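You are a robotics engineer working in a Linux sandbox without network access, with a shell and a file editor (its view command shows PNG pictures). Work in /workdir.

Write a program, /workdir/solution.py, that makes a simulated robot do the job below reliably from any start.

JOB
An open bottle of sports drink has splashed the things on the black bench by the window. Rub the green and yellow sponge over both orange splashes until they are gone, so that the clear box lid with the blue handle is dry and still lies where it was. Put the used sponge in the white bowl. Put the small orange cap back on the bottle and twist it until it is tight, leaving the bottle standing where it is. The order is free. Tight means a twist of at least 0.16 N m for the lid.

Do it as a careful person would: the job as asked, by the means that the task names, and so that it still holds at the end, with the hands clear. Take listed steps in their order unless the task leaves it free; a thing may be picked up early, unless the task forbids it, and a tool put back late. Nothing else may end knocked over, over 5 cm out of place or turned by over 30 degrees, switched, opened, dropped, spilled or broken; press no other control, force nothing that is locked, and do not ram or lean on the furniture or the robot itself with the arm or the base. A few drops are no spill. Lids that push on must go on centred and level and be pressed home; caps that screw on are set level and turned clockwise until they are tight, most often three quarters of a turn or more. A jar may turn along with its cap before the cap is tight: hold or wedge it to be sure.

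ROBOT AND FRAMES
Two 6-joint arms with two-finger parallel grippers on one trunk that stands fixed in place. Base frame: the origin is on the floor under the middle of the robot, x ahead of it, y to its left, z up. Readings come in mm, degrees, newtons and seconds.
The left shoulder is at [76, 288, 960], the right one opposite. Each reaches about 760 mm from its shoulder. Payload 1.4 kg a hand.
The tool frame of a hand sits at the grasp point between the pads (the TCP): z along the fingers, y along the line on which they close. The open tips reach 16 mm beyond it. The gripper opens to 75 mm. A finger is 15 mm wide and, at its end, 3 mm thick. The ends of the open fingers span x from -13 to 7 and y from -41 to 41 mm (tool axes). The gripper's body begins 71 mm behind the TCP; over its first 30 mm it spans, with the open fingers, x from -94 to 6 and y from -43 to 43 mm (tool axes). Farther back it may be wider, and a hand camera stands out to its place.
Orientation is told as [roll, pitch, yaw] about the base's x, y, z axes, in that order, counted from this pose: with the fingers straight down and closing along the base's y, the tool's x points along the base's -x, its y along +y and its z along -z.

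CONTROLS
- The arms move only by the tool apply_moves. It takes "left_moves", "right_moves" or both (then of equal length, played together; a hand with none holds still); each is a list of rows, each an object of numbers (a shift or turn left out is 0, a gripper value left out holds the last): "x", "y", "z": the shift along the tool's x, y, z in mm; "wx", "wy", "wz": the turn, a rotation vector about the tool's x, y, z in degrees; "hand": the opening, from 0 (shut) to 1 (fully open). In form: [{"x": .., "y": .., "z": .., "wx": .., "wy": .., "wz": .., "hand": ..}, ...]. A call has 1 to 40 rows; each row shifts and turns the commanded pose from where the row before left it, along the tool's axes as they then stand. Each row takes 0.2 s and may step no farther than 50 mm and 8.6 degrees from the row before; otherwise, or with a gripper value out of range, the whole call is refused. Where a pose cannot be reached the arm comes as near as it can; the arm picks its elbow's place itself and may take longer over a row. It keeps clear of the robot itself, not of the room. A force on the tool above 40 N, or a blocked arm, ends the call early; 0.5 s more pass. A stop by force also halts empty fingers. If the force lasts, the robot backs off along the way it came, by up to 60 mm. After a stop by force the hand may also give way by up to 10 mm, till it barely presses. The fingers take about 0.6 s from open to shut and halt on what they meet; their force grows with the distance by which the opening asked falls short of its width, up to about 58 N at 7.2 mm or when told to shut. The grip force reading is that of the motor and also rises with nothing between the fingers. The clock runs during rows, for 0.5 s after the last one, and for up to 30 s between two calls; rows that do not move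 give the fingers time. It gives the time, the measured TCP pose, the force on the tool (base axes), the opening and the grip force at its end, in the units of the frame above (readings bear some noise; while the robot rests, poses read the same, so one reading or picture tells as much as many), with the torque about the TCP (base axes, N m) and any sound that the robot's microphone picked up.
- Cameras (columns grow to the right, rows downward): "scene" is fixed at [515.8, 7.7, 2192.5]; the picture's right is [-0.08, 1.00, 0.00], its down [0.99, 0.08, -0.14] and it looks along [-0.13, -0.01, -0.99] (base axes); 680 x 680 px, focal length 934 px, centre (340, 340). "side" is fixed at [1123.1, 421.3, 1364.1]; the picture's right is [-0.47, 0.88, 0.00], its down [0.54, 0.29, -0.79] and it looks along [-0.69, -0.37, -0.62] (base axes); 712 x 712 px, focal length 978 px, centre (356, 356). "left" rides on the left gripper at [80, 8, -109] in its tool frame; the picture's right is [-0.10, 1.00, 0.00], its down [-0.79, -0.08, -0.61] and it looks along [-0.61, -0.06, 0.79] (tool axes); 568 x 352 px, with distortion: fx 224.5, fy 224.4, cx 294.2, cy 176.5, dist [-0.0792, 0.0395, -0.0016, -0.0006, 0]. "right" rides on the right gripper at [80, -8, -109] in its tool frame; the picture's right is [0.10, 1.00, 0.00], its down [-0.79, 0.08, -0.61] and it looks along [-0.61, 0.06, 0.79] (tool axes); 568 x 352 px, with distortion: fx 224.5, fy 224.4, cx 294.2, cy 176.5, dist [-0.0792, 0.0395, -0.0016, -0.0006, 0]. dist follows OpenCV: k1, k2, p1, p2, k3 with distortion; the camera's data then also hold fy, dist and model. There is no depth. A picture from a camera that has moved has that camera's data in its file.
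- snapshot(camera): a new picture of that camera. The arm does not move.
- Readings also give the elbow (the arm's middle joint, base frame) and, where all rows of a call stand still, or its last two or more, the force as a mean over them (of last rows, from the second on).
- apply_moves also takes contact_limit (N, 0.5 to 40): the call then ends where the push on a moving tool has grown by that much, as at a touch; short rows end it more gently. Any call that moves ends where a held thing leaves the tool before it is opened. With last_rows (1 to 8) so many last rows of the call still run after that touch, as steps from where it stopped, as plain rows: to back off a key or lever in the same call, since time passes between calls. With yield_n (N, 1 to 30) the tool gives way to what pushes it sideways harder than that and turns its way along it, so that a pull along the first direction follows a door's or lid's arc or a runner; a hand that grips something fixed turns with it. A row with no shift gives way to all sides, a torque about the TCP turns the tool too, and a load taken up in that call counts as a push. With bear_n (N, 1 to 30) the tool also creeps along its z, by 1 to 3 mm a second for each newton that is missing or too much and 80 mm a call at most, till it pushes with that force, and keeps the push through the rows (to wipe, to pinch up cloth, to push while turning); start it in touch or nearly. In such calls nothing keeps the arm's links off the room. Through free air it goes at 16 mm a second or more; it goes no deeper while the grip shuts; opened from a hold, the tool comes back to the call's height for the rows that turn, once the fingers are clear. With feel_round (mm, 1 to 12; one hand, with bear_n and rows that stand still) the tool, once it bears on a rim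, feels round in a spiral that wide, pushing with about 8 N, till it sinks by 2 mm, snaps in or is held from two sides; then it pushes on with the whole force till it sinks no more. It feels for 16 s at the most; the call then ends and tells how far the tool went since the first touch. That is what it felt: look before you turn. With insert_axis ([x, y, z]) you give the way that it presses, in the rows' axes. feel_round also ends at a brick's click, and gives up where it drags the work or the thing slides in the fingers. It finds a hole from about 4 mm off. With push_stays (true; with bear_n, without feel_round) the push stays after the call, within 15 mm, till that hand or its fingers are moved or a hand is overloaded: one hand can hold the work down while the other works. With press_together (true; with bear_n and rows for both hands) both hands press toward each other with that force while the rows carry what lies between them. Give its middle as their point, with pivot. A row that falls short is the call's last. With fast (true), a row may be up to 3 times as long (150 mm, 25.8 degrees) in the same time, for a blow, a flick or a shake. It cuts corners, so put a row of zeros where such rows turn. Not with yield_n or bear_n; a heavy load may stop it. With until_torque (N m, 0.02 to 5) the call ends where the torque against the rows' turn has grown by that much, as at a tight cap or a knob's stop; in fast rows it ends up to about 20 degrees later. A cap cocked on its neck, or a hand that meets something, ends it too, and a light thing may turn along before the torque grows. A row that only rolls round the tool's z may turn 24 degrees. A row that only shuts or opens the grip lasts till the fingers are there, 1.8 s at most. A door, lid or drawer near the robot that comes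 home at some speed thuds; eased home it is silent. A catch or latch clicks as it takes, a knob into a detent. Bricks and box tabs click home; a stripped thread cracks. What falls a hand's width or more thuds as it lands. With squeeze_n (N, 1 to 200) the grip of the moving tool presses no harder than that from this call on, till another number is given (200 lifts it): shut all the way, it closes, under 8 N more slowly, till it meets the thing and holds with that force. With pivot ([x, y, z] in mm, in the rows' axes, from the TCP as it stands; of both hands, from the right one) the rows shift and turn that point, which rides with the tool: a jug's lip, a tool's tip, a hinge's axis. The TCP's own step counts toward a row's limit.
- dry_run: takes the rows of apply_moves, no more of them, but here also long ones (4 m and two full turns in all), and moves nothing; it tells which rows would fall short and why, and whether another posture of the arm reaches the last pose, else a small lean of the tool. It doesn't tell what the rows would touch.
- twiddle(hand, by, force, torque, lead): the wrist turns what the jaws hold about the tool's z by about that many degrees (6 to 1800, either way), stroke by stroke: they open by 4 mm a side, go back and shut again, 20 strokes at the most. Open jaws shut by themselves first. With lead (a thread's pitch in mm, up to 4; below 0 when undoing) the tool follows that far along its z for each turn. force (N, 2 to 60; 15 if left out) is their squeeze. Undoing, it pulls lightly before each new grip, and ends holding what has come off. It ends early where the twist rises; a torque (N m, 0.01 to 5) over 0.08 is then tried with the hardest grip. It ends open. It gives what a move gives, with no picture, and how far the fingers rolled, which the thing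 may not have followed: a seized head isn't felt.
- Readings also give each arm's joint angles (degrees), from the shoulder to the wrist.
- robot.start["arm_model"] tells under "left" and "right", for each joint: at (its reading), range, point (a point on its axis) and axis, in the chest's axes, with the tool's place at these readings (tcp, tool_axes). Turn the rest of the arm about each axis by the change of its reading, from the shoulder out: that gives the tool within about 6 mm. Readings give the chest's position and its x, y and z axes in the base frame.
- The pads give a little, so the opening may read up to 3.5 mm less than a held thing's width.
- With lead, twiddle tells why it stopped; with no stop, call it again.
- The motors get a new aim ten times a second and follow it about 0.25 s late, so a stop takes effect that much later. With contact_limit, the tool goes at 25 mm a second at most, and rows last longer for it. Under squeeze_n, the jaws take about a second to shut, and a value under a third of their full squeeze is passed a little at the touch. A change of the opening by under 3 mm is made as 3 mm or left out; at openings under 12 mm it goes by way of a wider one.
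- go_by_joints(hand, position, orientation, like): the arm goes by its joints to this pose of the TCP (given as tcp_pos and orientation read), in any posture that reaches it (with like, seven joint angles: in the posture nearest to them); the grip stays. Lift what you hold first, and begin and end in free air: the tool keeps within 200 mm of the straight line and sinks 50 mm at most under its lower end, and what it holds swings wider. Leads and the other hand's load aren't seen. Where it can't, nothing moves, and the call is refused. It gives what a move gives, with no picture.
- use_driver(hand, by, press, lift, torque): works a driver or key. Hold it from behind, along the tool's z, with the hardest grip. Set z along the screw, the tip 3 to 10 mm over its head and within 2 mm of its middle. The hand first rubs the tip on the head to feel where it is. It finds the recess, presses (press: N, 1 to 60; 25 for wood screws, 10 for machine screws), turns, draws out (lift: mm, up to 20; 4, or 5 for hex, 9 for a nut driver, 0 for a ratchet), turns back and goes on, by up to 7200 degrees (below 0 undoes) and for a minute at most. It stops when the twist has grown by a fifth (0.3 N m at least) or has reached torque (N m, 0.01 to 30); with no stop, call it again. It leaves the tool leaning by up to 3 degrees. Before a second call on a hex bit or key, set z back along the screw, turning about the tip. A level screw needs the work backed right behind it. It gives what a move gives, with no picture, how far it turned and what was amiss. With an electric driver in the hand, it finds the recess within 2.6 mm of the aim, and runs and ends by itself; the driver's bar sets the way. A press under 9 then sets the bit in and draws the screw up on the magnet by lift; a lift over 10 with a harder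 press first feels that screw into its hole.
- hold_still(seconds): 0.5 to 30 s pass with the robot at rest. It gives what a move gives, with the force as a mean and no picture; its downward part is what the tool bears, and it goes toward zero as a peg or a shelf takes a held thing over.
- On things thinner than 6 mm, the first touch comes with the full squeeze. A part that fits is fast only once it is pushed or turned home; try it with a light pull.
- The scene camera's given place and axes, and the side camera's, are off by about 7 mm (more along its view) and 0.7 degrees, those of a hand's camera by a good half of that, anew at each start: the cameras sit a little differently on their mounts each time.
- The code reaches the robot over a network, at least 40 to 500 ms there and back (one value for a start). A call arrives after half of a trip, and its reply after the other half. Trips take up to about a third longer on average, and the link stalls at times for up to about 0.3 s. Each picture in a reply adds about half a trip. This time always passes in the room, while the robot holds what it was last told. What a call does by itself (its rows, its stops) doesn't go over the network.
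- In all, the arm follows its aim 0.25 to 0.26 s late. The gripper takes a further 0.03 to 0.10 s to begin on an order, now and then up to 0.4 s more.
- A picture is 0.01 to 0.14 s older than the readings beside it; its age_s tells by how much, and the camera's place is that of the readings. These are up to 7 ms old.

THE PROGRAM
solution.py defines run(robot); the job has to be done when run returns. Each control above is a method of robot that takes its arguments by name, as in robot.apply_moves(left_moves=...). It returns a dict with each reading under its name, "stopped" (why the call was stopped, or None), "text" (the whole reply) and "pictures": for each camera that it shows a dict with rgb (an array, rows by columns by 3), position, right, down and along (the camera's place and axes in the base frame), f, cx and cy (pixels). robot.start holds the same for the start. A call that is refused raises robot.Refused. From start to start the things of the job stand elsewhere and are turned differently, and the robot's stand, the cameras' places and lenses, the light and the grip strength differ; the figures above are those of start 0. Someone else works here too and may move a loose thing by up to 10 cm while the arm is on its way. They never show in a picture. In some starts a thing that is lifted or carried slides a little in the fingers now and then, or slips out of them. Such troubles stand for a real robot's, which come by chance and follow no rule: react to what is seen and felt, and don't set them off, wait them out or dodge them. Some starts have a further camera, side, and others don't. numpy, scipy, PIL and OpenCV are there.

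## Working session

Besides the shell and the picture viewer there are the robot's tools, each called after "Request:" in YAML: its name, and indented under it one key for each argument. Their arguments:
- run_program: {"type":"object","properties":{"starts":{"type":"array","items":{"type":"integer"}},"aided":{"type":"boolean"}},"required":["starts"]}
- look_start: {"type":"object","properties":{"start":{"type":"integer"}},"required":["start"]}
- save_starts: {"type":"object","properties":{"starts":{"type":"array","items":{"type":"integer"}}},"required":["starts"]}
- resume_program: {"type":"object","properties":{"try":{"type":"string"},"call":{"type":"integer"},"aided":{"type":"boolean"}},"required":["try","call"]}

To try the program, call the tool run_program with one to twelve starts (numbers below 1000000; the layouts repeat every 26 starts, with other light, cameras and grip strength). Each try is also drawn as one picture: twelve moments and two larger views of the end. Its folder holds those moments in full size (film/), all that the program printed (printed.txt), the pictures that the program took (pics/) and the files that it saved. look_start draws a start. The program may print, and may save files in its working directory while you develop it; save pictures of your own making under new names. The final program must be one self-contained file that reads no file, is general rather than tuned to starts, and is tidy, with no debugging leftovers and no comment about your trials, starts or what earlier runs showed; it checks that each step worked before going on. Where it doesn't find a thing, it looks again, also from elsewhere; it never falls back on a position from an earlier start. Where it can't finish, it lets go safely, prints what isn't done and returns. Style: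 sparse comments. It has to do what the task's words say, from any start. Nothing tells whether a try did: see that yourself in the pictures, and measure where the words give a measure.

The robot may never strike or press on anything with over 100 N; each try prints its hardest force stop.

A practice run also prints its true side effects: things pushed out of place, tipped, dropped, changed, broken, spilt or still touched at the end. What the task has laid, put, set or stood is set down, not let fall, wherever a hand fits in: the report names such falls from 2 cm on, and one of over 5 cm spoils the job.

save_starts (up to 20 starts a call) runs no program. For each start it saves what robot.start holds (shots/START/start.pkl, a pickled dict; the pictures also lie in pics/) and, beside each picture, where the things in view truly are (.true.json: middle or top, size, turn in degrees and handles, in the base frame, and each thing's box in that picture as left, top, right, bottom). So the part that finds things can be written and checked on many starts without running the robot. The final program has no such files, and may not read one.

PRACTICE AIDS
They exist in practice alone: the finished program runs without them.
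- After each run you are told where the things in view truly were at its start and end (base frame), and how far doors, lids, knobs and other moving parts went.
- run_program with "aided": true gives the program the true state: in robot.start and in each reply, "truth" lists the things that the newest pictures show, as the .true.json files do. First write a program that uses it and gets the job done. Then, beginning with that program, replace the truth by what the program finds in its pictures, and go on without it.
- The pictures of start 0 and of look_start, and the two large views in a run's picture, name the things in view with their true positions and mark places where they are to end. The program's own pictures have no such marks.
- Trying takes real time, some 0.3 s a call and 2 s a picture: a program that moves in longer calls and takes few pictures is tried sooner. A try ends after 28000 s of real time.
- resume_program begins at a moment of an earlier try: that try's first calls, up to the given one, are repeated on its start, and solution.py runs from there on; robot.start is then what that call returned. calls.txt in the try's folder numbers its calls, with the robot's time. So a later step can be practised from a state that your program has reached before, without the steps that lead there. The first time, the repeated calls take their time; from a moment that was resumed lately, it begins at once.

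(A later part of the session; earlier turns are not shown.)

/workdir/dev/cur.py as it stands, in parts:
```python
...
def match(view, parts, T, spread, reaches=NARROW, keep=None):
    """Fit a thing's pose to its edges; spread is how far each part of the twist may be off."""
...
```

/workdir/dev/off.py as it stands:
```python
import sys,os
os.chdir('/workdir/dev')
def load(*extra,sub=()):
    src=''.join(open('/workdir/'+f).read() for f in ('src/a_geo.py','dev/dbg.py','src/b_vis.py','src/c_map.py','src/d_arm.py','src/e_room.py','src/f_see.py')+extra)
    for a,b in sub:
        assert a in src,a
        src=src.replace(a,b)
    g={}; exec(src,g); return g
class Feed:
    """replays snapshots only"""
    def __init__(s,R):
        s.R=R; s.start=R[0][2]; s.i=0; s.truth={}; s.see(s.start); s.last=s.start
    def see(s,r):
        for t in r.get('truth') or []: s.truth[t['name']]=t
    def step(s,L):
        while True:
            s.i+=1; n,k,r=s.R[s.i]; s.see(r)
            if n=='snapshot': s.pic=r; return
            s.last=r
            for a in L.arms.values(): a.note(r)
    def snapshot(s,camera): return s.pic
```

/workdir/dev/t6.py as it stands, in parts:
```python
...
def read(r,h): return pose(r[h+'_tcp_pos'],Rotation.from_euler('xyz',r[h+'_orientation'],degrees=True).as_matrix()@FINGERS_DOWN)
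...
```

```bash
cd /workdir; ls runs | tail -30; cat dev/t44.py; ls runs/$(ls runs | tail -1); cat dev/dbg.py
```

```text
044_start686305
044_start686331
044_start686357
045_start2126
046_start3378
047_start2163
048_start1329
048_start2083
048_start2126
048_start2141
048_start2163
048_start2218
048_start2300
048_start304
048_start306
048_start3152
048_start3378
048_start686305
049_start1329
049_start2083
049_start2126
049_start2163
049_start306
049_start4163
049_start4180
049_start4191
049_start4221
049_start4244
049_start4267
049_start4284
import glob,re,sys,numpy as np
np.set_printoptions(suppress=True,linewidth=200)
for d in sorted(sum([glob.glob(f'/workdir/runs/{r}_*') for r in sys.argv[1:]],[])):
    L=open(d+'/log.txt').read().split('\n'); last=None; out=[]
    for l in L:
        m=re.findall(r'\(([-\d.,]+)\)',l) if l.startswith('#') else None
        if m and len(m)==2:
            last=[[float(x) for x in t.split(',')] for t in m]
        if re.match(r'   (start|hooked|bear)|SEAT \d',l):
            c,b=last; o=np.array([b[0]-60,b[1]+300]); r=np.linalg.norm(o); o/=r; lf=np.array([-o[1],o[0]]); D=np.array(c[:2])-b[:2]
            est=[float(x) for x in re.findall(r'\[(.*)\]',l)[0].split()]
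            if l.startswith('SEAT'):
                print(d.split('/')[-1].ljust(16),'r%3.0f'%r,'OK  ' if est[2]<-3.8 else 'FAIL',' | '.join(out[:4])); out=[]
            else: out.append('%5.1f %4.1f %4.1f (%3.0f %2.0f %2.0f t%2.0f b%1.0f)'%(*est,D@o,D@lf,c[2]-660+0,c[4],b[4]))
calls.txt
film
film.png
log.txt
pics
printed.txt
rec.pkl
solution.py
import pickle,glob,time
np.set_printoptions(linewidth=200,suppress=True)
LOG=open('log.txt','w')
RESUME=None
def P(*a): print(*a,file=LOG); LOG.flush()
def records(d):
    f=open(f'/workdir/runs/{d}/rec.pkl','rb'); out=[]
    while True:
        try: out.append(pickle.load(f))
        except EOFError: break
    for n,k,r in out:
        for c,p in r['pictures'].items():
            if 'png' in p: p['rgb']=cv2.imdecode(p['png'],1)
    if 'rgb' not in out[0][2]['pictures']['scene']:
        files=[x for x in sorted(glob.glob(f'/workdir/runs/{d}/pics/*.png')) if '/000_' not in x]
        for c,p in out[0][2]['pictures'].items(): p['rgb']=cv2.imread(f'/workdir/runs/{d}/pics/000_{c}.png')[...,::-1]
        for n,k,r in out[1:]:
            for c,p in r['pictures'].items(): p['rgb']=cv2.imread(files.pop(0))[...,::-1]
    return out
class Spy:
    def __init__(s,robot):
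        s.r=robot; s.Refused=getattr(robot,'Refused',RuntimeError); s.truth={}; s.n=0; s.watch=[]; s.arms=[]
        s.old=records(RESUME[0])[:RESUME[1]+1] if RESUME else []
        s.start=s.old[0][2] if s.old else robot.start
        s.rec=open('rec.pkl','wb'); s.see(s.start); s.keep('start',{},s.start)
    def keep(s,name,k,r):
        r=dict(r); r['pictures']={c:{**{a:b for a,b in p.items() if a!='rgb'},'png':cv2.imencode('.png',np.asarray(p['rgb'],np.uint8))[1]} for c,p in r.get('pictures',{}).items()}
        pickle.dump((name,k,r),s.rec); s.rec.flush()
    def see(s,r):
        for t in r.get('truth') or []: s.truth[t['name']]=t
    def __getattr__(s,name):
        def call(**k):
            s.n+=1
            if s.n<len(s.old):
                while name=='snapshot' and s.old[s.n][0]!=name:
                    s.see(s.old[s.n][2]); s.keep(*s.old[s.n]); s.last=s.old[s.n][2]
                    for a in s.arms: a.note(s.last)
                    s.n+=1
                if name!='snapshot' and s.old[s.n][0]=='snapshot':
                    s.n-=1; return s.last
                r=s.old[s.n][2]
                if name!='snapshot': s.last=r
            else: r=getattr(s.r,name)(**k)
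            s.see(r); s.keep(name,k,r)
            if name=='snapshot': P(f'#{s.n} snap',k['camera'])
            else:
                h=k.get('hand') or ('left' if 'left_moves' in k else 'right')
                opts={a:(np.round(b,2).tolist() if isinstance(b,(list,float)) else b) for a,b in k.items() if not a.endswith('_moves')}
                n=len(k.get(h+'_moves',[]))
                extra=[l for l in r['text'].split('\n') if not l.startswith(('left_','right_','chest','time')) and 'joints allow' not in l]
                tr=[(*t['centre'],t.get('yaw'),t.get('tilt')) for t in [s.truth.get(n) for n in s.watch] if t]
                tr=' '.join('('+','.join('%g'%x for x in t if x is not None)+')' for t in tr)
                f=lambda v:'['+' '.join('%g'%x for x in v)+']'
                if h+'_tcp_pos' in r:
                    P(f'#{s.n}',name if name!='apply_moves' else '',h[0],n,opts or '','t%.0f'%r['time'],f(r[h+'_tcp_pos']),f(r[h+'_orientation']),'F',f(r[h+'_contact_force']),'M',f(r[h+'_wrist_torque']),'op',r[h+'_opening'],r[h+'_grasp_force'],'STOP '+str(r['stopped']) if r['stopped'] else '',tr,extra or '')
            return r
        return call
    def t(s,name): 
        t=s.truth.get(name); return t and (t.get('centre'),t.get('yaw'))
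```

```bash
cd /workdir; python dev/t44.py 049 048; grep -n "RIM" -B8 -A32 runs/049_start4267/log.txt | cut -c1-260 | sed -n 1,110p
```

```text
048_start1329    r444 FAIL   6.1  0.3  7.0 (  1 -2  6 t11 b0) |   1.8 -1.1  2.8 ( -1 -2  2 t10 b0) |   0.7 -0.9  2.5 ( -1 -2  2 t10 b0) |  -1.8 -0.1  2.0 ( -3 -2  1 t 5 b0)
048_start1329    r439 OK     7.1 -0.4  7.4 (  3 -1  7 t11 b0) |   2.2 -0.9 -3.7 (  2  0 -5 t 9 b1) |   4.4 -1.4 -4.4 (  3  0 -5 t 9 b2) |  -2.0 -1.2 -5.0 (  0  0 -6 t 6 b0)
048_start2083    r441 OK     8.2 -1.2  8.6 (  5 -1  7 t10 b0) |   1.2 -0.7 -2.7 (  1  0 -5 t 9 b1) |   3.1 -1.3 -2.8 (  3 -1 -5 t 9 b1) |  -2.1 -0.7 -3.7 (  0  0 -6 t 5 b0)
048_start2126    r429 OK     8.5 -0.5 10.4 ( 10  1  9 t10 b0) |  -2.1  0.1 -2.8 (  0  1 -5 t10 b0) |   0.3 -1.7 -4.4 (  1 -0 -5 t10 b0) |  -0.3 -0.7 -4.7 (  0  1 -6 t 6 b0)
048_start2141    r342 OK     9.3 -0.1  8.8 ( 10 -1  7 t11 b0) |   0.4  0.5 -4.4 (  1 -0 -5 t10 b0) |   4.5  1.3 -4.8 (  3 -0 -5 t 9 b2) |   0.5  0.5 -4.8 (  1 -0 -6 t 6 b0)
048_start2163    r366 OK    10.4 -0.2  8.3 ( 12 -0  8 t11 b0) |   0.8 -0.3 -1.3 (  3  1 -2 t11 b0) |   1.3 -0.3 -1.5 (  3  1 -2 t11 b0) |   0.1 -0.6 -5.0 (  0  1 -6 t 6 b0)
048_start2218    r324 OK    10.1 -0.1  8.1 ( 11  0  8 t12 b0) |  -0.7 -1.4 -3.9 (  1 -0 -5 t11 b0) |  -0.2 -0.7 -4.4 (  1 -0 -5 t11 b0) |   0.9 -1.7 -4.3 (  0  0 -6 t 7 b0)
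048_start2300    r315 OK     7.2 -0.3  8.1 (  8  0  6 t10 b0) |  -0.3  0.1 -4.1 ( -0  1 -5 t10 b0) |   0.1 -0.6 -4.3 (  1  1 -5 t10 b0) |   0.8 -0.7 -4.7 ( -0  1 -6 t 6 b0)
048_start304     r389 OK    11.4 -0.4  9.7 ( 11  1  9 t10 b0) |   1.1 -0.6  2.0 (  1  2  1 t10 b0) |   0.4 -0.5  0.7 (  1  2  0 t10 b0) |  -0.7 -1.0 -4.7 (  0  1 -6 t 6 b0)
048_start306     r429 OK     8.2  0.2  8.3 (  9  1  7 t10 b0) |   1.3  0.2  0.4 (  2  1 -1 t10 b0) |  -0.3 -1.6 -3.9 (  1 -0 -5 t10 b0) |  -0.8  0.1 -4.6 (  0  0 -6 t 6 b0)
048_start3152    r316 FAIL  11.2 -0.1  6.7 ( 12  0  7 t10 b0) |   2.5  0.8 -0.1 (  3  2  0 t10 b0) |   2.9  0.2 -0.2 (  3  2 -1 t10 b0) |   3.4 -0.5 -0.9 (  3  1 -1 t 5 b0)
048_start3152    r312 OK    10.6  0.1  6.3 ( 12  0  6 t10 b0) |   1.9  0.6 -0.9 (  3  1 -2 t10 b0) |  -0.0 -0.4 -4.8 (  1 -0 -6 t10 b0) |   0.6 -0.9 -5.4 (  0  0 -6 t 6 b0)
048_start3378    r320 OK     8.1  0.0  8.2 (  9 -1  8 t11 b0) |  -1.4  0.7 -4.2 (  0  0 -5 t10 b0) |  -0.7  0.1 -4.4 (  1  0 -5 t11 b0) |   0.1  0.3 -4.9 (  0  0 -6 t 6 b0)
048_start686305  r344 OK     9.8  0.3  9.5 ( 11  0  9 t11 b0) |  -1.6  0.6 -3.5 ( -0 -1 -4 t10 b0) |   3.3 -0.1 -4.4 (  3 -0 -5 t10 b1) |   0.1  0.3 -4.7 (  1 -0 -6 t 6 b0)
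049_start1329    r443 FAIL   7.9  0.1  6.2 (  0  0  5 t11 b0) |   2.3  0.0  2.9 ( -3 -0  2 t10 b0) |   0.7 -0.3  2.8 ( -3 -0  2 t10 b0) |   0.7  1.0  1.7 ( -3 -0  1 t 6 b0)
049_start1329    r437 OK     8.5 -0.2  7.7 (  3  0  7 t11 b0) |   2.4  0.5  2.5 (  0  0  2 t10 b0) |   2.2 -0.5  2.4 (  0  0  2 t10 b0) |   0.6  0.2  2.2 (  0  0  2 t 5 b0)
049_start2083    r444 FAIL   9.5 -0.4  8.8 (  4  0  8 t11 b0) |   1.4  0.4  2.6 ( -1 -0  2 t10 b0) |   1.6  0.0  2.6 ( -1 -0  2 t10 b0) |   0.4  0.7  1.3 ( -2 -0  1 t 6 b0)
049_start2083    r441 OK     8.1 -1.4  7.4 (  4 -1  7 t11 b0) |  -0.3 -0.7 -4.3 (  1  0 -5 t10 b0) |   0.2 -0.4 -4.6 (  1  0 -5 t10 b0) |  -1.9 -0.8 -5.0 (  0  0 -5 t 6 b0)
049_start2126    r429 OK     5.1 -0.5  7.2 (  6  1  6 t11 b0) |   1.4 -0.2 -3.1 (  2 -0 -5 t 9 b1) |   2.7  0.1 -4.1 (  2  1 -5 t 9 b1) |  -1.3 -0.3 -4.8 (  0  0 -6 t 6 b0)
049_start2163    r368 OK    10.1 -0.2  8.7 ( 11  0  8 t11 b0) |  -0.3  0.1 -4.0 (  0  1 -5 t11 b0) |  -0.1 -0.6 -4.2 (  1  1 -5 t11 b0) |   1.3 -1.2 -5.0 (  0  0 -6 t 7 b0)
049_start306     r428 OK     7.3 -0.2  9.8 (  8  2  7 t11 b0) |   1.2 -0.5 -2.5 (  2 -0 -5 t10 b1) |   4.2 -1.0 -3.4 (  3  1 -5 t 9 b2) |   0.2 -0.3 -4.1 (  1 -0 -6 t 6 b0)
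049_start4163    r443 FAIL   7.9 -0.7  7.6 (  1  0  7 t11 b0) |   0.9 -0.3  2.8 (  0  0  2 t10 b0) |   0.5 -0.0  2.9 (  0  0  2 t10 b0) |  -0.9 -0.3  1.6 ( -1 -0  1 t 6 b0)
049_start4163    r439 OK     9.7  0.1  8.0 ( 26  1 19 t 8 b0) |  -0.1 -0.2  2.8 ( -2  1  2 t11 b0) |   0.1 -0.4  2.4 ( -1  1  2 t11 b0) |  -2.1 -0.6  1.8 ( -2  1  1 t 6 b0)
049_start4180    r429 OK    11.1 -0.3 10.7 ( 11  1  9 t10 b0) |   2.8  0.3 -2.8 (  2 -0 -5 t 9 b1) |   2.1  0.1 -4.2 (  2 -0 -5 t 9 b1) |   0.6 -0.5 -4.6 (  0  0 -6 t 6 b0)
049_start4191    r366 OK     9.3 -0.5  9.0 ( 11  0  8 t11 b0) |  -1.3 -1.1 -4.2 (  0  1 -5 t10 b0) |  -0.3 -0.0 -4.3 (  1  1 -5 t11 b0) |   0.4 -1.3 -4.9 (  0  0 -6 t 6 b0)
049_start4221    r343 OK    10.5  0.3  9.3 ( 11  1  8 t11 b0) |  -1.2  1.4 -4.4 (  0  0 -5 t11 b0) |  -0.3  0.6 -4.8 (  1 -0 -5 t11 b0) |   1.1  0.6 -4.7 (  0  0 -6 t 7 b0)
049_start4244    r311 OK     9.8 -0.1  9.8 ( 11  0  9 t10 b0) |  -2.0 -1.4 -3.4 (  0  1 -5 t10 b0) |   2.5 -0.2 -3.9 (  4 -0 -5 t 9 b2) |  -1.8 -0.2 -5.2 (  0  0 -6 t 6 b0)
049_start4267    r443 FAIL   7.8 -0.2 10.1 (  1  0 10 t11 b0) |  -0.4 -0.5  2.9 ( -3 -0  2 t10 b0) |  -0.3 -0.6  2.7 ( -3 -0  2 t10 b0) |  -1.6 -0.0  2.2 ( -3 -0  1 t 6 b0)
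049_start4267    r443 FAIL  -0.3  0.0 -3.6 ( 34  1 20 t 6 b0) |  -3.7 -0.8  3.8 (  1  1  3 t10 b0) |  -2.1 -0.2 -0.9 (  2  1 -1 t11 b0) |   1.8 -0.6 -1.1 (  0  0 -6 t 6 b0)
049_start4267    r443 FAIL   9.2  0.0  9.9 (  3 -2  9 t10 b0) |   1.0 -0.5  2.4 ( -2 -2  2 t 9 b0) |   0.5 -0.6  2.2 ( -2 -2  2 t10 b0) |  -1.0 -0.5  1.5 ( -3 -2  1 t 5 b0)
049_start4267    r443 FAIL   9.8 -0.2 11.5 (  3  1 12 t11 b0) |   2.8 -0.0  5.4 (  7  1  5 t 9 b0) |  -3.5 -0.1 -1.6 (  1  1 -2 t10 b0) |  -2.4 -2.0 -1.3 (  2  0 -2 t 5 b0)
049_start4267    r443 OK    10.5  0.2 10.3 (  4  0 10 t11 b0) |   0.5 -0.3  2.5 (  0  0  2 t10 b0) |   0.7 -0.8  2.0 (  0  0  2 t10 b0) |  -1.0 -0.1  1.7 ( -1 -0  1 t 6 b0)
049_start4284    r429 OK     5.8 -0.7  9.7 (  7  1  8 t11 b0) |   1.1 -0.8 -2.9 (  1 -0 -5 t 9 b0) |   1.8 -0.4 -3.8 (  2 -0 -5 t 9 b1) |   0.3 -0.8 -4.4 (  0  0 -6 t 5 b0)
531-#193  r 8  t386 [511.2 -321.1 680.5] [5.2 -16.2 83.1] F [-4 -0.3 2.4] M [-0.01 0 0.01] op 30.6 32.6  (510,-318,671,113,0) (503,-317,546,-159,0) ['stops so far: 1, the hardest at 40 N']
532-#194 snap right
533-   sight 1.0 -1.0 23 [ 0.1 -0.1 -0.1] [2.9 1.8]
534-#195  r 8  t390 [512.4 -320.2 671.2] [5.1 -16.4 83.1] F [-3.5 -0.1 1.9] M [-0.06 0.01 0.01] op 30.6 32.9  (511,-317,661,113,0) (503,-317,546,-159,0) ['stops so far: 1, the hardest at 40 N']
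535-#196  r 3  t391 [511.2 -319.8 669.4] [5.5 -16.4 83] F [-4.1 0.1 4.8] M [-0.02 -0.02 0.03] op 30.6 32.3  (510,-317,659,113,0) (503,-317,546,-159,0) ['stops so far: 1, the hardest at 40 N']
536-   feel [-1.3 -0.1 -0.7]
537-#197  r 3  t393 [511.3 -319.9 669.5] [5.4 -16.4 82.7] F [-1.6 -0.1 3.5] M [0 -0.02 0.03] op 30.6 32.9  (510,-317,659,113,0) (503,-317,546,-159,0) ['stops so far: 1, the hardest at 40 N']
538-   feel [-1.2 -0.1 -0.6]
539:RIM [ 6.7 -0.2 -0.6]
540-#198  r 8  t395 [508.3 -320.4 677] [5.4 -16.3 82.8] F [4 0.8 -2.5] M [-0.02 0.01 0] op 30.6 32.4  (507,-316,667,113,0) (503,-317,546,-159,0) ['stops so far: 1, the hardest at 40 N']
541-#199  r 7  t398 [518.3 -320.4 685.5] [16.3 -15.2 79.9] F [4.9 -0.5 0.6] M [0.01 0.07 0.01] op 30.6 32.2  (530,-317,682,113,7) (503,-317,546,-159,0) ['stops so far: 1, the hardest at 40 N']
542-#200 snap right
543-   sight 1.0 -0.8 24 [0.1 0.1 0.1] [-1.9 -3.3]
544-#201  r 5  t400 [513.1 -322.7 683.7] [16.7 -15.2 79.7] F [1.3 1 -0.9] M [0 0.02 -0.02] op 30.6 32.2  (504,-317,670,113,11) (503,-317,546,-159,0) ['stops so far: 1, the hardest at 40 N']
545-   start [ 7.8 -0.2 10.1]
546-#202  r 13  t404 [504.7 -322.6 676] [15.7 -15.3 80] F [5.8 0 0.1] M [-0.02 -0.07 0.01] op 30.6 32.2  (500,-317,662,113,10) (503,-317,546,-159,0) ['stops so far: 1, the hardest at 40 N']
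547-   hooked [-0.4 -0.5  2.9]
548-#203  r 3  t405 [504.9 -322.7 675.9] [16.1 -15.4 79.9] F [-1.2 1.5 4.9] M [0 -0.17 0.01] op 30.6 32.3  (500,-317,662,113,10) (503,-317,546,-159,0) ['stops so far: 1, the hardest at 40 N']
549-   bear [-0.3 -0.6  2.7]
550-#204  r 3  t407 [502.4 -322 673.7] [11.1 -15.9 81.3] F [-2.8 0.7 0] M [-0.02 -0.02 0.02] op 30.6 32.4  (500,-317,661,113,6) (503,-317,546,-159,0) ['stops so far: 1, the hardest at 40 N']
551-   bear [-1.6 -0.   2.2]
552-#205  r 3  t408 [502.2 -321 671.6] [8.5 -16.1 82.2] F [4.5 -0.4 1.1] M [-0.04 -0.15 0.04] op 30.6 32.5  (500,-317,660,113,3) (503,-317,547,-159,0) ['stops so far: 1, the hardest at 40 N']
553-   bear [-1.2  1.   1.1]
554-#206  r 3  t410 [500.7 -322.3 669.6] [5.1 -16.4 82.8] F [4.9 0 1] M [-0.02 -0.13 0.04] op 30.6 32.1  (500,-317,660,113,0) (503,-317,546,-159,0) ['stops so far: 1, the hardest at 40 N']
555-   bear [-1.9 -0.4  0.4]
556-#207  r 3  t411 [500.3 -322 669.4] [5.5 -16.4 82.9] F [-7 1 7.6] M [0.01 -0.21 0.04] op 30.6 32.1  (500,-317,660,113,0) (503,-317,547,-159,0) ['stops so far: 1, the hardest at 40 N']
557-   bear [-2.4 -0.1  0. ]
558-SEAT 0 [-2.4 -0.1  0. ]
559-#208  r 8  t414 [496.4 -321.2 675.7] [5.8 -16.5 82.8] F [6.6 -0.9 -4.9] M [-0.02 0.07 0.02] op 30.6 32.4  (495,-317,665,113,1) (503,-317,546,-159,0) ['stops so far: 1, the hardest at 40 N']
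560-#209  r 6  t416 [508.7 -322.4 678.7] [5.3 -16.5 82.9] F [-2.3 -0.1 1.3] M [-0.03 -0.02 -0.01] op 30.6 32.1  (507,-318,669,113,0) (503,-317,546,-159,0) ['stops so far: 1, the hardest at 40 N']
561-#210 snap right
562-   sight 1.0 -1.1 23 [-0. -0. -0.] [1.8 1.7]
563-#211  r 8  t419 [512.3 -321.5 670.7] [4.9 -16.2 83.2] F [-4.7 -0.4 2.8] M [0 0.01 0.06] op 30.6 32.3  (511,-319,661,113,0) (503,-317,546,-159,0) ['stops so far: 1, the hardest at 40 N']
564-#212  r 3  t421 [511.4 -321 669.3] [5.2 -16.3 82.8] F [-2.9 -0.3 5.2] M [0.04 -0.08 0.05] op 30.6 32.4  (510,-318,659,113,0) (503,-317,547,-159,0) ['stops so far: 1, the hardest at 40 N']
565-   feel [-0.9 -0.2 -0.1]
566-#213  r 3  t422 [511.5 -321.5 669.3] [5.2 -16.3 83] F [-2.8 0.3 4.3] M [-0.02 -0.04 0] op 30.6 32.2  (510,-318,659,113,0) (503,-317,546,-159,0) ['stops so far: 1, the hardest at 40 N']
567-   feel [-0.8 -0.8 -0.1]
568:RIM [ 7.2 -0.8 -0.1]
569-#214  r 8  t425 [507.9 -322.3 676] [5.6 -16.4 82.9] F [2.8 0.1 -1.9] M [-0.04 0.02 0] op 30.6 32.4  (506,-318,666,113,1) (503,-317,546,-159,0) ['stops so far: 1, the hardest at 40 N']
570-#215  r 7  t427 [516.7 -322.1 682.7] [16.1 -15 79.9] F [5.4 -1.3 -0.8] M [0.02 0.09 0.01] op 30.6 31.9  (519,-319,674,113,9) (503,-317,546,-159,0) ['stops so far: 1, the hardest at 40 N']
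571-#216 snap right
572-   sight 1.0 0.4 24 [-0.2 -0.1 -0. ] [8.2 1.4]
573-#217  r 6  t430 [515.3 -319.1 670.6] [18.6 -15.1 79.4] F [10.2 -0.8 -4.1] M [-0.06 0.07 0.02] op 30.6 32.4  (537,-317,680,113,6) (503,-317,546,-159,0) ['stops so far: 1, the hardest at 40 N']
574-   start [-0.3  0.  -3.6]
575-#218  r 13  t433 [511.6 -319.7 677.1] [16.1 -15.3 80] F [-3.5 1.1 0.4] M [0.02 0.04 -0.01] op 30.6 32.5  (504,-316,663,113,10) (503,-317,546,-159,0) ['stops so far: 1, the hardest at 40 N']
576-   hooked [-3.7 -0.8  3.8]
577-#219  r 3  t435 [513.2 -319.2 672.5] [16.4 -15.2 80] F [-3.3 -0.6 3] M [0 -0.03 0.01] op 30.6 32.3  (505,-316,659,113,11) (503,-317,546,-159,0) ['stops so far: 1, the hardest at 40 N']
578-   bear [-2.1 -0.2 -0.9]
579-#220  r 3  t436 [515.7 -319.7 670.3] [10.6 -15.7 81.6] F [-10.9 -0.7 3.5] M [0.01 -0.08 0] op 30.6 32.3  (503,-316,654,113,6) (503,-316,547,-160,0) ['stops so far: 1, the hardest at 40 N']
580-   bear [ 1.8 -0.6 -1.1]
581-#221  r 3  t438 [513.5 -319.6 670.1] [7.9 -16 82.3] F [0.3 -0.6 1.9] M [-0.1 -0.02 0.02] op 30.6 32.5  (512,-316,659,113,2) (503,-317,546,-160,0) ['stops so far: 1, the hardest at 40 N']
582-   bear [ 0.2 -0.6 -0.3]
583-#222  r 3  t440 [512.7 -319.6 669.3] [5.1 -16.2 83] F [4.5 -0.7 1.8] M [-0.05 0.01 0.05] op 30.6 32.7  (511,-316,659,113,0) (503,-317,546,-160,0) ['stops so far: 1, the hardest at 40 N']
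584-   bear [ 0.  -0.7 -0. ]
585-#223  r 3  t441 [512 -319.7 669.3] [5.1 -16.1 83.1] F [1.2 -0.7 7.1] M [-0.01 -0.02 0.07] op 30.6 32.8  (511,-316,659,113,0) (503,-317,546,-160,0) ['stops so far: 1, the hardest at 40 N']
586-   bear [-0.7 -0.8 -0. ]
587-SEAT 1 [-0.7 -0.8 -0. ]
588-#224  r 8  t444 [509.2 -319.8 675.8] [5.4 -16.2 82.6] F [4.3 -0.2 -2.7] M [-0.01 -0.05 -0.02] op 30.6 32.4  (508,-316,666,113,0) (503,-317,546,-160,0) ['stops so far: 1, the hardest at 40 N']
589-#225  r 6  t446 [519 -319 678.3] [5.2 -16.4 82.8] F [-5.2 -0.3 2.1] M [-0.01 -0.02 -0.04] op 30.6 32.5  (517,-316,668,113,1) (503,-317,546,-160,0) ['stops so far: 1, the hardest at 40 N']
590-#226 snap right
591-   sight 0.96 -2.0 23 [0.2 0.1 0.1] [-7.5 -0.2]
592-#227  r 9  t449 [512.5 -320.1 670.4] [5 -16.4 83] F [3.2 0.4 -0.9] M [0.01 0.04 -0.02] op 30.6 32.3  (511,-315,661,113,1) (503,-317,546,-160,0) ['stops so far: 1, the hardest at 40 N']
593-#228  r 3  t451 [512.9 -319.1 669.4] [5 -16.4 83.1] F [-3 0.1 3.8] M [-0.02 -0.06 0.04] op 30.6 32.4  (512,-315,660,113,1) (503,-317,546,-160,0) ['stops so far: 1, the hardest at 40 N']
594-   feel [-0.1  0.5  0.2]
595-#229  r 3  t452 [513 -319.5 669.3] [5 -16.3 82.7] F [-4.5 1.5 4.4] M [-0.03 -0.05 0.01] op 30.6 32.8  (512,-315,660,113,1) (503,-317,546,-160,0) ['stops so far: 1, the hardest at 40 N']
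596-   feel [0.  0.1 0.1]
597:RIM [8.  0.  0.1]
598-#230  r 8  t455 [511.8 -319.4 674.9] [5.1 -16.4 82.7] F [4.1 0.2 -3.2] M [-0.06 -0.04 0.02] op 30.6 32.7  (510,-315,665,113,1) (503,-317,546,-160,0) ['stops so far: 1, the hardest at 40 N']
599-#231  r 7  t457 [518 -321.3 684] [16.1 -15.2 80] F [-6.9 0.5 2.1] M [0 -0.05 -0.02] op 30.6 32.4  (527,-317,680,113,7) (503,-317,546,-160,0) ['stops so far: 1, the hardest at 40 N']
600-#232 snap right
601-   sight 1.0 -0.9 23 [-0.  0.  0.] [-3.  -4.3]
602-#233  r 5  t460 [513.3 -322.4 682.5] [16.3 -15.3 79.9] F [0.1 1.3 0.1] M [-0.02 0.05 -0.09] op 30.6 32.6  (506,-317,669,113,10) (503,-317,546,-160,0) ['stops so far: 1, the hardest at 40 N']
603-#234  r 2  t461 [513.9 -323.9 683.3] [16.3 -15.4 79.8] F [3.1 -0.6 -0.1] M [-0.02 0.07 -0.05] op 30.6 32.4  (506,-319,669,113,10) (503,-317,546,-160,0) ['stops so far: 1, the hardest at 40 N']
604-   start [9.2 0.  9.9]
605-#235  r 13  t464 [505.5 -323.9 675.4] [15.4 -15.3 80.1] F [6.2 -0.2 0.5] M [0.04 -0.04 -0.01] op 30.6 32.3  (501,-319,662,113,9) (503,-317,546,-160,0) ['stops so far: 1, the hardest at 40 N']
606-   hooked [ 1.  -0.5  2.4]
607-#236  r 3  t466 [505.1 -324 675.2] [15.5 -15.4 80.2] F [-1.7 -0.3 4.3] M [-0.03 -0.1 0] op 30.6 32.6  (501,-319,662,113,10) (503,-317,546,-160,0) ['stops so far: 1, the hardest at 40 N']
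608-   bear [ 0.5 -0.6  2.2]
609-#237  r 3  t468 [502.5 -323.8 673] [11.2 -16 81.2] F [-3.2 0.4 2.8] M [-0.08 -0.17 0.04] op 30.6 32.6  (500,-319,661,113,5) (503,-317,546,-160,0) ['stops so far: 1, the hardest at 40 N']
610-   bear [-1.  -0.5  1.5]
611-#238  r 3  t469 [501.7 -323 671] [8.2 -16.2 82.2] F [-2.1 0.8 3.7] M [-0.06 -0.22 0.07] op 30.6 32.5  (500,-319,660,113,3) (503,-317,546,-160,0) ['stops so far: 1, the hardest at 40 N']
612-   bear [-1.1  0.3  0.6]
613-#239  r 3  t471 [500.8 -324 669.5] [5.4 -16.4 82.7] F [3.6 0.2 1.7] M [-0.08 -0.11 0.02] op 30.6 32.4  (500,-319,659,113,1) (503,-317,547,-160,0) ['stops so far: 1, the hardest at 40 N']
614-   bear [-1.3 -0.8  0.2]
615-#240  r 3  t472 [500.7 -322.9 669.4] [5.2 -16.5 83] F [2.5 -0.7 8.3] M [-0.03 -0.28 0.02] op 30.6 32.6  (500,-319,659,113,1) (503,-317,547,-160,0) ['stops so far: 1, the hardest at 40 N']
616-   bear [-1.4  0.4  0.1]
617-SEAT 2 [-1.4  0.4  0.1]
618-#241  r 8  t475 [496.9 -322.9 673.4] [5.6 -16.2 83] F [2.9 0.5 -3.2] M [0.05 -0.04 -0.03] op 30.6 32.7  (496,-319,663,113,0) (503,-317,546,-160,0) ['stops so far: 1, the hardest at 40 N']
619-#242  r 6  t477 [507.7 -323.9 677.8] [5.2 -16.4 82.8] F [-2.6 0.6 0.7] M [0.02 -0.05 0.04] op 30.6 32.3  (506,-319,668,113,1) (503,-317,546,-160,0) ['stops so far: 1, the hardest at 40 N']
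620-#243 snap right
621-   sight 1.0 -1.4 23 [-0. -0. -0.] [2.3 2.9]
622-#244  r 8  t480 [513 -321.4 669.7] [4.8 -16.6 83.2] F [-4.9 0 1.1] M [0.01 0.01 0.02] op 30.6 32.6  (512,-319,660,113,1) (503,-317,546,-160,0) ['stops so far: 1, the hardest at 40 N']
623-#245  r 3  t481 [512.5 -321.2 669.3] [5 -16.4 83.2] F [-3 -0.3 5.4] M [0.02 0 0.09] op 30.6 32.3  (511,-318,660,113,1) (503,-317,546,-160,0) ['stops so far: 1, the hardest at 40 N']
624-   feel [ 0.2 -0.2 -0. ]
625-#246  r 3  t483 [512.2 -321.3 669.4] [4.9 -16.3 83.2] F [3.5 -1.3 5.8] M [0 -0.02 0.04] op 30.6 32.6  (511,-318,660,113,1) (503,-317,546,-160,0) ['stops so far: 1, the hardest at 40 N']
626-   feel [-0.1 -0.3  0.1]
627:RIM [ 7.9 -0.4  0.1]
628-#247  r 8  t486 [510 -322.3 674.9] [5.3 -16.4 82.8] F [4 -0.3 -2.3] M [-0.01 -0.03 0.04] op 30.6 32.3  (508,-318,665,113,0) (503,-317,546,-160,0) ['stops so far: 1, the hardest at 40 N']
629-#248  r 7  t488 [517.5 -321.8 682.1] [16.1 -15.1 80.1] F [5.1 -0.8 0.5] M [-0.01 0.02 -0.02] op 30.6 32.4  (523,-319,675,113,8) (503,-317,546,-160,0) ['stops so far: 1, the hardest at 40 N']
630-#249 snap right
631-   sight 1.0 -0.1 23 [-0.1 -0.  -0. ] [7.  1.5]
632-#250  r 5  t490 [518.7 -321 680] [17.3 -15.1 79.5] F [-7.8 -0.3 2.8] M [-0.09 -0.04 -0.02] op 30.6 32.3  (507,-316,668,112,11) (503,-317,546,-160,0) ['stops so far: 1, the hardest at 40 N']
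633-#251  r 5  t492 [523.6 -320.1 685.2] [16.5 -15.2 79.8] F [5.2 -0.4 -3] M [-0.04 -0.02 0.01] op 30.6 32.4  (506,-316,672,112,11) (503,-317,546,-160,0) ['stops so far: 1, the hardest at 40 N']
634-   start [ 9.8 -0.2 11.5]
635-#252  r 13  t496 [516.6 -319.6 678.6] [15.2 -15.4 80.5] F [0.1 -0.5 1.3] M [-0.07 0.01 -0.01] op 30.6 32.4  (510,-316,665,113,9) (503,-317,546,-160,0) ['stops so far: 1, the hardest at 40 N']
636-   hooked [ 2.8 -0.   5.4]
637-#253  r 3  t498 [510.6 -319.4 671.9] [16.3 -15.1 80.1] F [0.8 -1 0.3] M [0.03 0.05 -0.02] op 30.6 32.2  (504,-316,658,113,10) (503,-317,547,-160,0) ['stops so far: 1, the hardest at 40 N']
638-   bear [-3.5 -0.1 -1.6]
639-#254  r 3  t499 [510.4 -321.2 670.4] [11.2 -15.7 81.2] F [-10.7 1.3 4.1] M [-0.01 -0.08 0.04] op 30.6 32.3  (505,-317,658,113,5) (503,-317,547,-160,0) ['stops so far: 1, the hardest at 40 N']
640-   bear [-2.4 -2.  -1.3]
```

```bash
cd /workdir; cat > dev/t45.py <<'E'
import pickle,sys,numpy as np
np.set_printoptions(suppress=True,linewidth=220)
f=open(f'/workdir/runs/{sys.argv[1]}/rec.pkl','rb'); i=0
a,b=int(sys.argv[2]),int(sys.argv[3])
while True:
    try: n,k,r=pickle.load(f)
    except EOFError: break
    if a<=i<=b:
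        t={x['name']:x for x in r.get('truth') or []}
        print(i,n,len(k.get('right_moves',[])),r.get('time'),r.get('right_tcp_pos'),r.get('right_joint angles'),r.get('right_elbow'),t.get('lid',{}).get('centre'),t.get('lid',{}).get('tilt'),list(r['pictures']),[p.get('age_s') for p in r['pictures'].values()])
    i+=1
E
python dev/t45.py 049_start4267 192 236
```

```text
192 snapshot 0 None None None None [499.0, -317.0, 695.0] 0 ['right'] [0.027]
193 apply_moves 8 386.4 [511.2, -321.1, 680.5] [-3.3, 66.5, 0.0, 70.9, 47.0, 73.6, -87.7] [321.9, -314.9, 1065.1] [510.0, -318.0, 671.0] 0 [] []
194 snapshot 0 None None None None [510.0, -318.0, 671.0] 0 ['right'] [0.024]
195 apply_moves 8 389.6 [512.4, -320.2, 671.2] [-3.2, 68.0, 0.0, 70.3, 46.0, 73.4, -87.6] [324.0, -315.0, 1059.1] [511.0, -317.0, 661.0] 0 [] []
196 apply_moves 3 391.1 [511.2, -319.8, 669.4] [-3.2, 68.3, 0.0, 70.1, 46.2, 73.4, -87.6] [325.0, -315.1, 1057.9] [510.0, -317.0, 659.0] 0 [] []
197 apply_moves 3 392.6 [511.3, -319.9, 669.5] [-3.2, 68.3, 0.0, 70.1, 46.1, 73.4, -87.3] [325.0, -315.1, 1057.9] [510.0, -317.0, 659.0] 0 [] []
198 apply_moves 8 395.2 [508.3, -320.4, 677.0] [-3.3, 66.5, 0.0, 71.8, 46.1, 73.4, -87.5] [322.0, -315.1, 1065.1] [507.0, -316.0, 667.0] 0 [] []
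199 apply_moves 7 397.5 [518.3, -320.4, 685.5] [-3.2, 82.9, 0.0, 37.0, 75.1, 73.5, -87.4] [342.1, -316.0, 993.0] [530.0, -317.0, 682.0] 7 [] []
200 snapshot 0 None None None None [516.0, -317.0, 675.0] 10 ['right'] [0.04]
201 apply_moves 5 400.0 [513.1, -322.7, 683.7] [-3.5, 81.7, 0.0, 40.0, 73.8, 73.5, -87.7] [341.0, -317.2, 998.2] [504.0, -317.0, 670.0] 11 [] []
202 apply_moves 13 403.6 [504.7, -322.6, 676.0] [-3.5, 77.8, 0.0, 49.9, 66.8, 73.5, -87.8] [338.0, -317.0, 1016.1] [500.0, -317.0, 662.0] 10 [] []
203 apply_moves 3 405.1 [504.9, -322.7, 675.9] [-3.6, 78.4, 0.0, 48.7, 67.8, 73.4, -87.9] [338.0, -317.0, 1013.0] [500.0, -317.0, 662.0] 10 [] []
204 apply_moves 3 406.7 [502.4, -322.0, 673.7] [-3.5, 71.5, 0.0, 62.8, 55.8, 73.5, -87.9] [330.1, -316.9, 1044.0] [500.0, -317.0, 661.0] 6 [] []
205 apply_moves 3 408.2 [502.2, -321.0, 671.6] [-3.4, 69.0, 0.0, 68.4, 50.2, 73.5, -87.8] [325.8, -315.8, 1055.0] [500.0, -317.0, 660.0] 3 [] []
206 apply_moves 3 409.8 [500.7, -322.3, 669.6] [-3.6, 65.9, 0.0, 75.3, 43.1, 73.4, -87.8] [319.9, -316.1, 1068.1] [500.0, -317.0, 660.0] 0 [] []
207 apply_moves 3 411.3 [500.3, -322.0, 669.4] [-3.6, 66.1, 0.0, 74.8, 43.7, 73.4, -88.0] [321.0, -315.9, 1067.0] [500.0, -317.0, 660.0] 0 [] []
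208 apply_moves 8 413.8 [496.4, -321.2, 675.7] [-3.5, 64.7, 0.0, 76.3, 44.0, 73.3, -87.9] [318.1, -316.0, 1073.0] [495.0, -317.0, 665.0] 1 [] []
209 apply_moves 6 415.9 [508.7, -322.4, 678.7] [-3.6, 66.3, 0.0, 71.8, 46.4, 73.3, -87.9] [321.0, -316.0, 1066.0] [507.0, -318.0, 669.0] 0 [] []
210 snapshot 0 None None None None [507.0, -318.0, 669.0] 0 ['right'] [0.043]
211 apply_moves 8 419.1 [512.3, -321.5, 670.7] [-3.4, 67.9, 0.0, 70.6, 45.6, 73.6, -87.8] [324.2, -315.1, 1059.1] [511.0, -319.0, 661.0] 0 [] []
212 apply_moves 3 420.7 [511.4, -321.0, 669.3] [-3.3, 68.1, 0.0, 70.4, 45.8, 73.4, -87.5] [325.1, -315.1, 1058.0] [510.0, -318.0, 659.0] 0 [] []
213 apply_moves 3 422.2 [511.5, -321.5, 669.3] [-3.4, 68.1, 0.0, 70.4, 45.8, 73.4, -87.8] [324.9, -316.0, 1058.0] [510.0, -318.0, 659.0] 0 [] []
214 apply_moves 8 424.7 [507.9, -322.3, 676.0] [-3.5, 66.8, 0.0, 71.5, 46.4, 73.4, -87.9] [322.1, -315.9, 1064.0] [506.0, -318.0, 666.0] 1 [] []
215 apply_moves 7 427.1 [516.7, -322.1, 682.7] [-3.3, 82.2, 0.0, 39.0, 73.6, 73.7, -87.5] [341.1, -316.0, 996.0] [519.0, -319.0, 674.0] 9 [] []
216 snapshot 0 None None None None [506.0, -318.0, 667.0] 11 ['right'] [0.052]
217 apply_moves 6 429.9 [515.3, -319.1, 670.6] [-3.1, 90.2, 0.0, 25.9, 81.1, 73.4, -87.5] [344.0, -315.2, 958.9] [537.0, -317.0, 680.0] 6 [] []
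218 apply_moves 13 433.4 [511.6, -319.7, 677.1] [-3.2, 80.7, 0.0, 43.5, 70.6, 73.5, -87.5] [340.0, -315.1, 1003.0] [504.0, -316.0, 663.0] 10 [] []
219 apply_moves 3 435.0 [513.2, -319.2, 672.5] [-3.1, 82.7, 0.0, 40.6, 71.9, 73.5, -87.5] [341.1, -315.1, 993.8] [505.0, -316.0, 659.0] 11 [] []
220 apply_moves 3 436.5 [515.7, -319.7, 670.3] [-3.1, 74.9, 0.0, 56.4, 58.3, 73.6, -87.5] [333.9, -314.9, 1028.9] [503.0, -316.0, 654.0] 6 [] []
221 apply_moves 3 438.0 [513.5, -319.6, 670.1] [-3.1, 71.2, 0.0, 63.8, 51.9, 73.6, -87.5] [329.9, -314.9, 1045.0] [512.0, -316.0, 659.0] 2 [] []
222 apply_moves 3 439.5 [512.7, -319.6, 669.3] [-3.1, 68.3, 0.0, 70.1, 45.9, 73.6, -87.5] [325.0, -313.9, 1058.1] [511.0, -316.0, 659.0] 0 [] []
223 apply_moves 3 441.0 [512.0, -319.7, 669.3] [-3.1, 68.2, 0.0, 70.3, 45.7, 73.6, -87.5] [325.0, -313.9, 1058.1] [511.0, -316.0, 659.0] 0 [] []
224 apply_moves 8 443.6 [509.2, -319.8, 675.8] [-3.2, 66.8, 0.0, 71.5, 46.0, 73.5, -87.1] [322.2, -315.0, 1064.2] [508.0, -316.0, 666.0] 0 [] []
225 apply_moves 6 445.7 [519.0, -319.0, 678.3] [-3.1, 68.4, 0.0, 67.4, 48.4, 73.4, -87.3] [324.9, -313.9, 1057.2] [517.0, -316.0, 668.0] 1 [] []
226 snapshot 0 None None None None [517.0, -316.0, 668.0] 1 ['right'] [0.028]
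227 apply_moves 9 449.0 [512.5, -320.1, 670.4] [-3.2, 68.0, 0.0, 70.4, 45.7, 73.3, -87.5] [324.1, -315.1, 1059.0] [511.0, -315.0, 661.0] 1 [] []
228 apply_moves 3 450.6 [512.9, -319.1, 669.4] [-3.1, 68.2, 0.0, 70.1, 45.7, 73.3, -87.5] [325.2, -315.0, 1057.9] [512.0, -315.0, 660.0] 1 [] []
229 apply_moves 3 452.1 [513.0, -319.5, 669.3] [-3.2, 68.3, 0.0, 70.1, 45.6, 73.4, -87.2] [325.2, -315.0, 1057.9] [512.0, -315.0, 660.0] 1 [] []
230 apply_moves 8 454.6 [511.8, -319.4, 674.9] [-3.2, 67.2, 0.0, 70.8, 46.1, 73.4, -87.2] [323.0, -314.0, 1062.0] [510.0, -315.0, 665.0] 1 [] []
231 apply_moves 7 456.9 [518.0, -321.3, 684.0] [-3.3, 82.7, 0.0, 37.8, 74.5, 73.6, -87.7] [341.2, -316.1, 993.8] [527.0, -317.0, 680.0] 7 [] []
232 snapshot 0 None None None None [517.0, -317.0, 674.0] 9 ['right'] [0.023]
233 apply_moves 5 459.6 [513.3, -322.4, 682.5] [-3.5, 81.1, 0.0, 41.4, 72.5, 73.5, -87.8] [340.2, -316.8, 1001.2] [506.0, -317.0, 669.0] 10 [] []
234 apply_moves 2 460.9 [513.9, -323.9, 683.3] [-3.7, 81.3, 0.0, 40.8, 73.0, 73.4, -88.0] [340.0, -318.1, 1000.0] [506.0, -319.0, 669.0] 10 [] []
235 apply_moves 13 464.5 [505.5, -323.9, 675.4] [-3.7, 77.6, 0.0, 50.2, 66.4, 73.6, -87.9] [337.1, -318.2, 1017.0] [501.0, -319.0, 662.0] 9 [] []
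236 apply_moves 3 466.0 [505.1, -324.0, 675.2] [-3.7, 77.8, 0.0, 49.9, 66.7, 73.5, -88.1] [337.1, -318.0, 1016.1] [501.0, -319.0, 662.0] 10 [] []
```

```bash
cd /workdir; cat > dev/t46.py <<'E'
import pickle,sys,glob,re,numpy as np
for d in sorted(sum([glob.glob(f'/workdir/runs/{r}_*') for r in sys.argv[1:]],[])):
    L=open(d+'/log.txt').read().split('\n'); ns=[]
    last=None
    for l in L:
        m=re.match(r'#(\d+)  r',l)
        if m: last=int(m.group(1))
        if l.startswith('   start'): ns.append(last)
    f=open(d+'/rec.pkl','rb'); R=[]
    while True:
        try: R.append(pickle.load(f)[2].get('right_joint angles'))
        except EOFError: break
    out=[]
    for n in ns:
        b=np.radians(R[n][3]-13.7); out.append('%.0f/%.0f q%s'%(np.sqrt(264**2+252.2**2+2*264*252.2*np.cos(b)),np.degrees(b),np.round(R[n][4:]).astype(int).tolist()))
    print(d.split('/')[-1],out)
E
python dev/t46.py 048 049; cat dev/lay.py | head -30; ls shots | head -50
```

```text
048_start1329 ['502/27 q[73, 73, -88]', '505/23 q[75, 73, -88]']
048_start2083 ['504/25 q[74, 74, -88]']
048_start2126 ['461/54 q[52, 76, -85]']
048_start2141 ['377/86 q[32, 87, -84]']
048_start2163 ['420/71 q[47, 69, -90]']
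048_start2218 ['367/89 q[36, 71, -86]']
048_start2300 ['349/95 q[29, 76, -90]']
048_start304 ['432/66 q[48, 70, -92]']
048_start306 ['461/54 q[52, 76, -86]']
048_start3152 ['367/89 q[37, 68, -88]', '366/90 q[37, 69, -88]']
048_start3378 ['374/87 q[38, 74, -84]']
048_start686305 ['381/85 q[34, 86, -84]']
049_start1329 ['500/29 q[72, 73, -87]', '502/27 q[73, 73, -87]']
049_start2083 ['501/28 q[72, 73, -88]', '506/23 q[75, 73, -88]']
049_start2126 ['459/54 q[51, 76, -85]']
049_start2163 ['419/71 q[47, 69, -90]']
049_start306 ['460/54 q[52, 76, -85]']
049_start4163 ['507/22 q[76, 73, -88]', '506/23 q[76, 73, -88]']
049_start4180 ['462/53 q[52, 76, -85]']
049_start4191 ['420/71 q[48, 70, -90]']
049_start4221 ['379/86 q[33, 87, -84]']
049_start4244 ['365/90 q[37, 74, -85]']
049_start4267 ['503/26 q[74, 74, -88]', '513/12 q[81, 73, -88]', '502/27 q[73, 73, -88]', '511/16 q[79, 74, -87]', '506/23 q[76, 74, -88]']
049_start4284 ['460/54 q[52, 75, -85]']
from off import *
import json,numpy as np
globals().update({k:v for k,v in load().items() if not k.startswith('__')})
def layout(s):
    th={}
    for ss in (s%26,s%26+26):
      if ss<40:
        for c in('scene','left','right','side'):
            try:
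              for t in json.load(open(f'/workdir/shots/{ss}/pics/000_{c}.true.json'))['things']: th[t['name']]=t
            except FileNotFoundError: pass
    T={k:np.array(th[n]['centre'][:2]) for k,n in dict(bowl='plastic bowl',sponge='sponge',bottle='orange sports drink bottle',cap='lid',lid='box lid').items() if n in th}
    if 'cap' not in T: T['cap']=T['lid']+[60,-530] if 'lid' in T else np.array({18:[530,-200],20:[580,-200]}[s%26])
    T['lid']=T['cap']-[60,-530]
    c=np.array(th['sponge']['corners'])[:,:2]; e=[c[1]-c[0],c[2]-c[1]]; e=max(e,key=np.linalg.norm); yaw=wrap(np.degrees(np.arctan2(e[1],e[0])),180)
    return {k:pose([*v,440],rot([0,0,yaw if k=='sponge' else 0])) for k,v in T.items()}
if __name__=='__main__':
  for s in range(26):
    T=layout(s); S=T['sponge']; b=np.degrees(np.arctan2(S[1,3]-300,S[0,3]-60)); out=''
    for hand in('left','right'):
      ok=[]
      for tilt in range(-20,61,5):
        st=[]
        for flip in(0,180):
          for off in (0,15,-15):
            R=lean(heading(S)+flip,tilt); G=pose(apply(S,[off,0,14])-R@[-2,0,16],R); p=Posture(hand,G)
            if p.reachable(520): st.append(p.stretch)
        if st: ok.append((min(st),tilt))
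      out+=f' {hand} '+(' tilts %d..%d best %.0f'%(min(t for a,t in ok if a<505),max(t for a,t in ok if a<505),min(ok)[0]) if ok and min(ok)[0]<505 else str(np.round(ok[:0]+sorted(ok)[:1])))
    B=T['bowl']; bb=np.degrees(np.arctan2(B[1,3]-300,B[0,3]-60)); bw=[]
0
1
10
11
12
13
14
15
16
17
18
19
2
20
21
22
23
24
25
26
27
28
29
3
30
31
32
33
34
35
36
37
38
39
4
5
6
7
8
9
```

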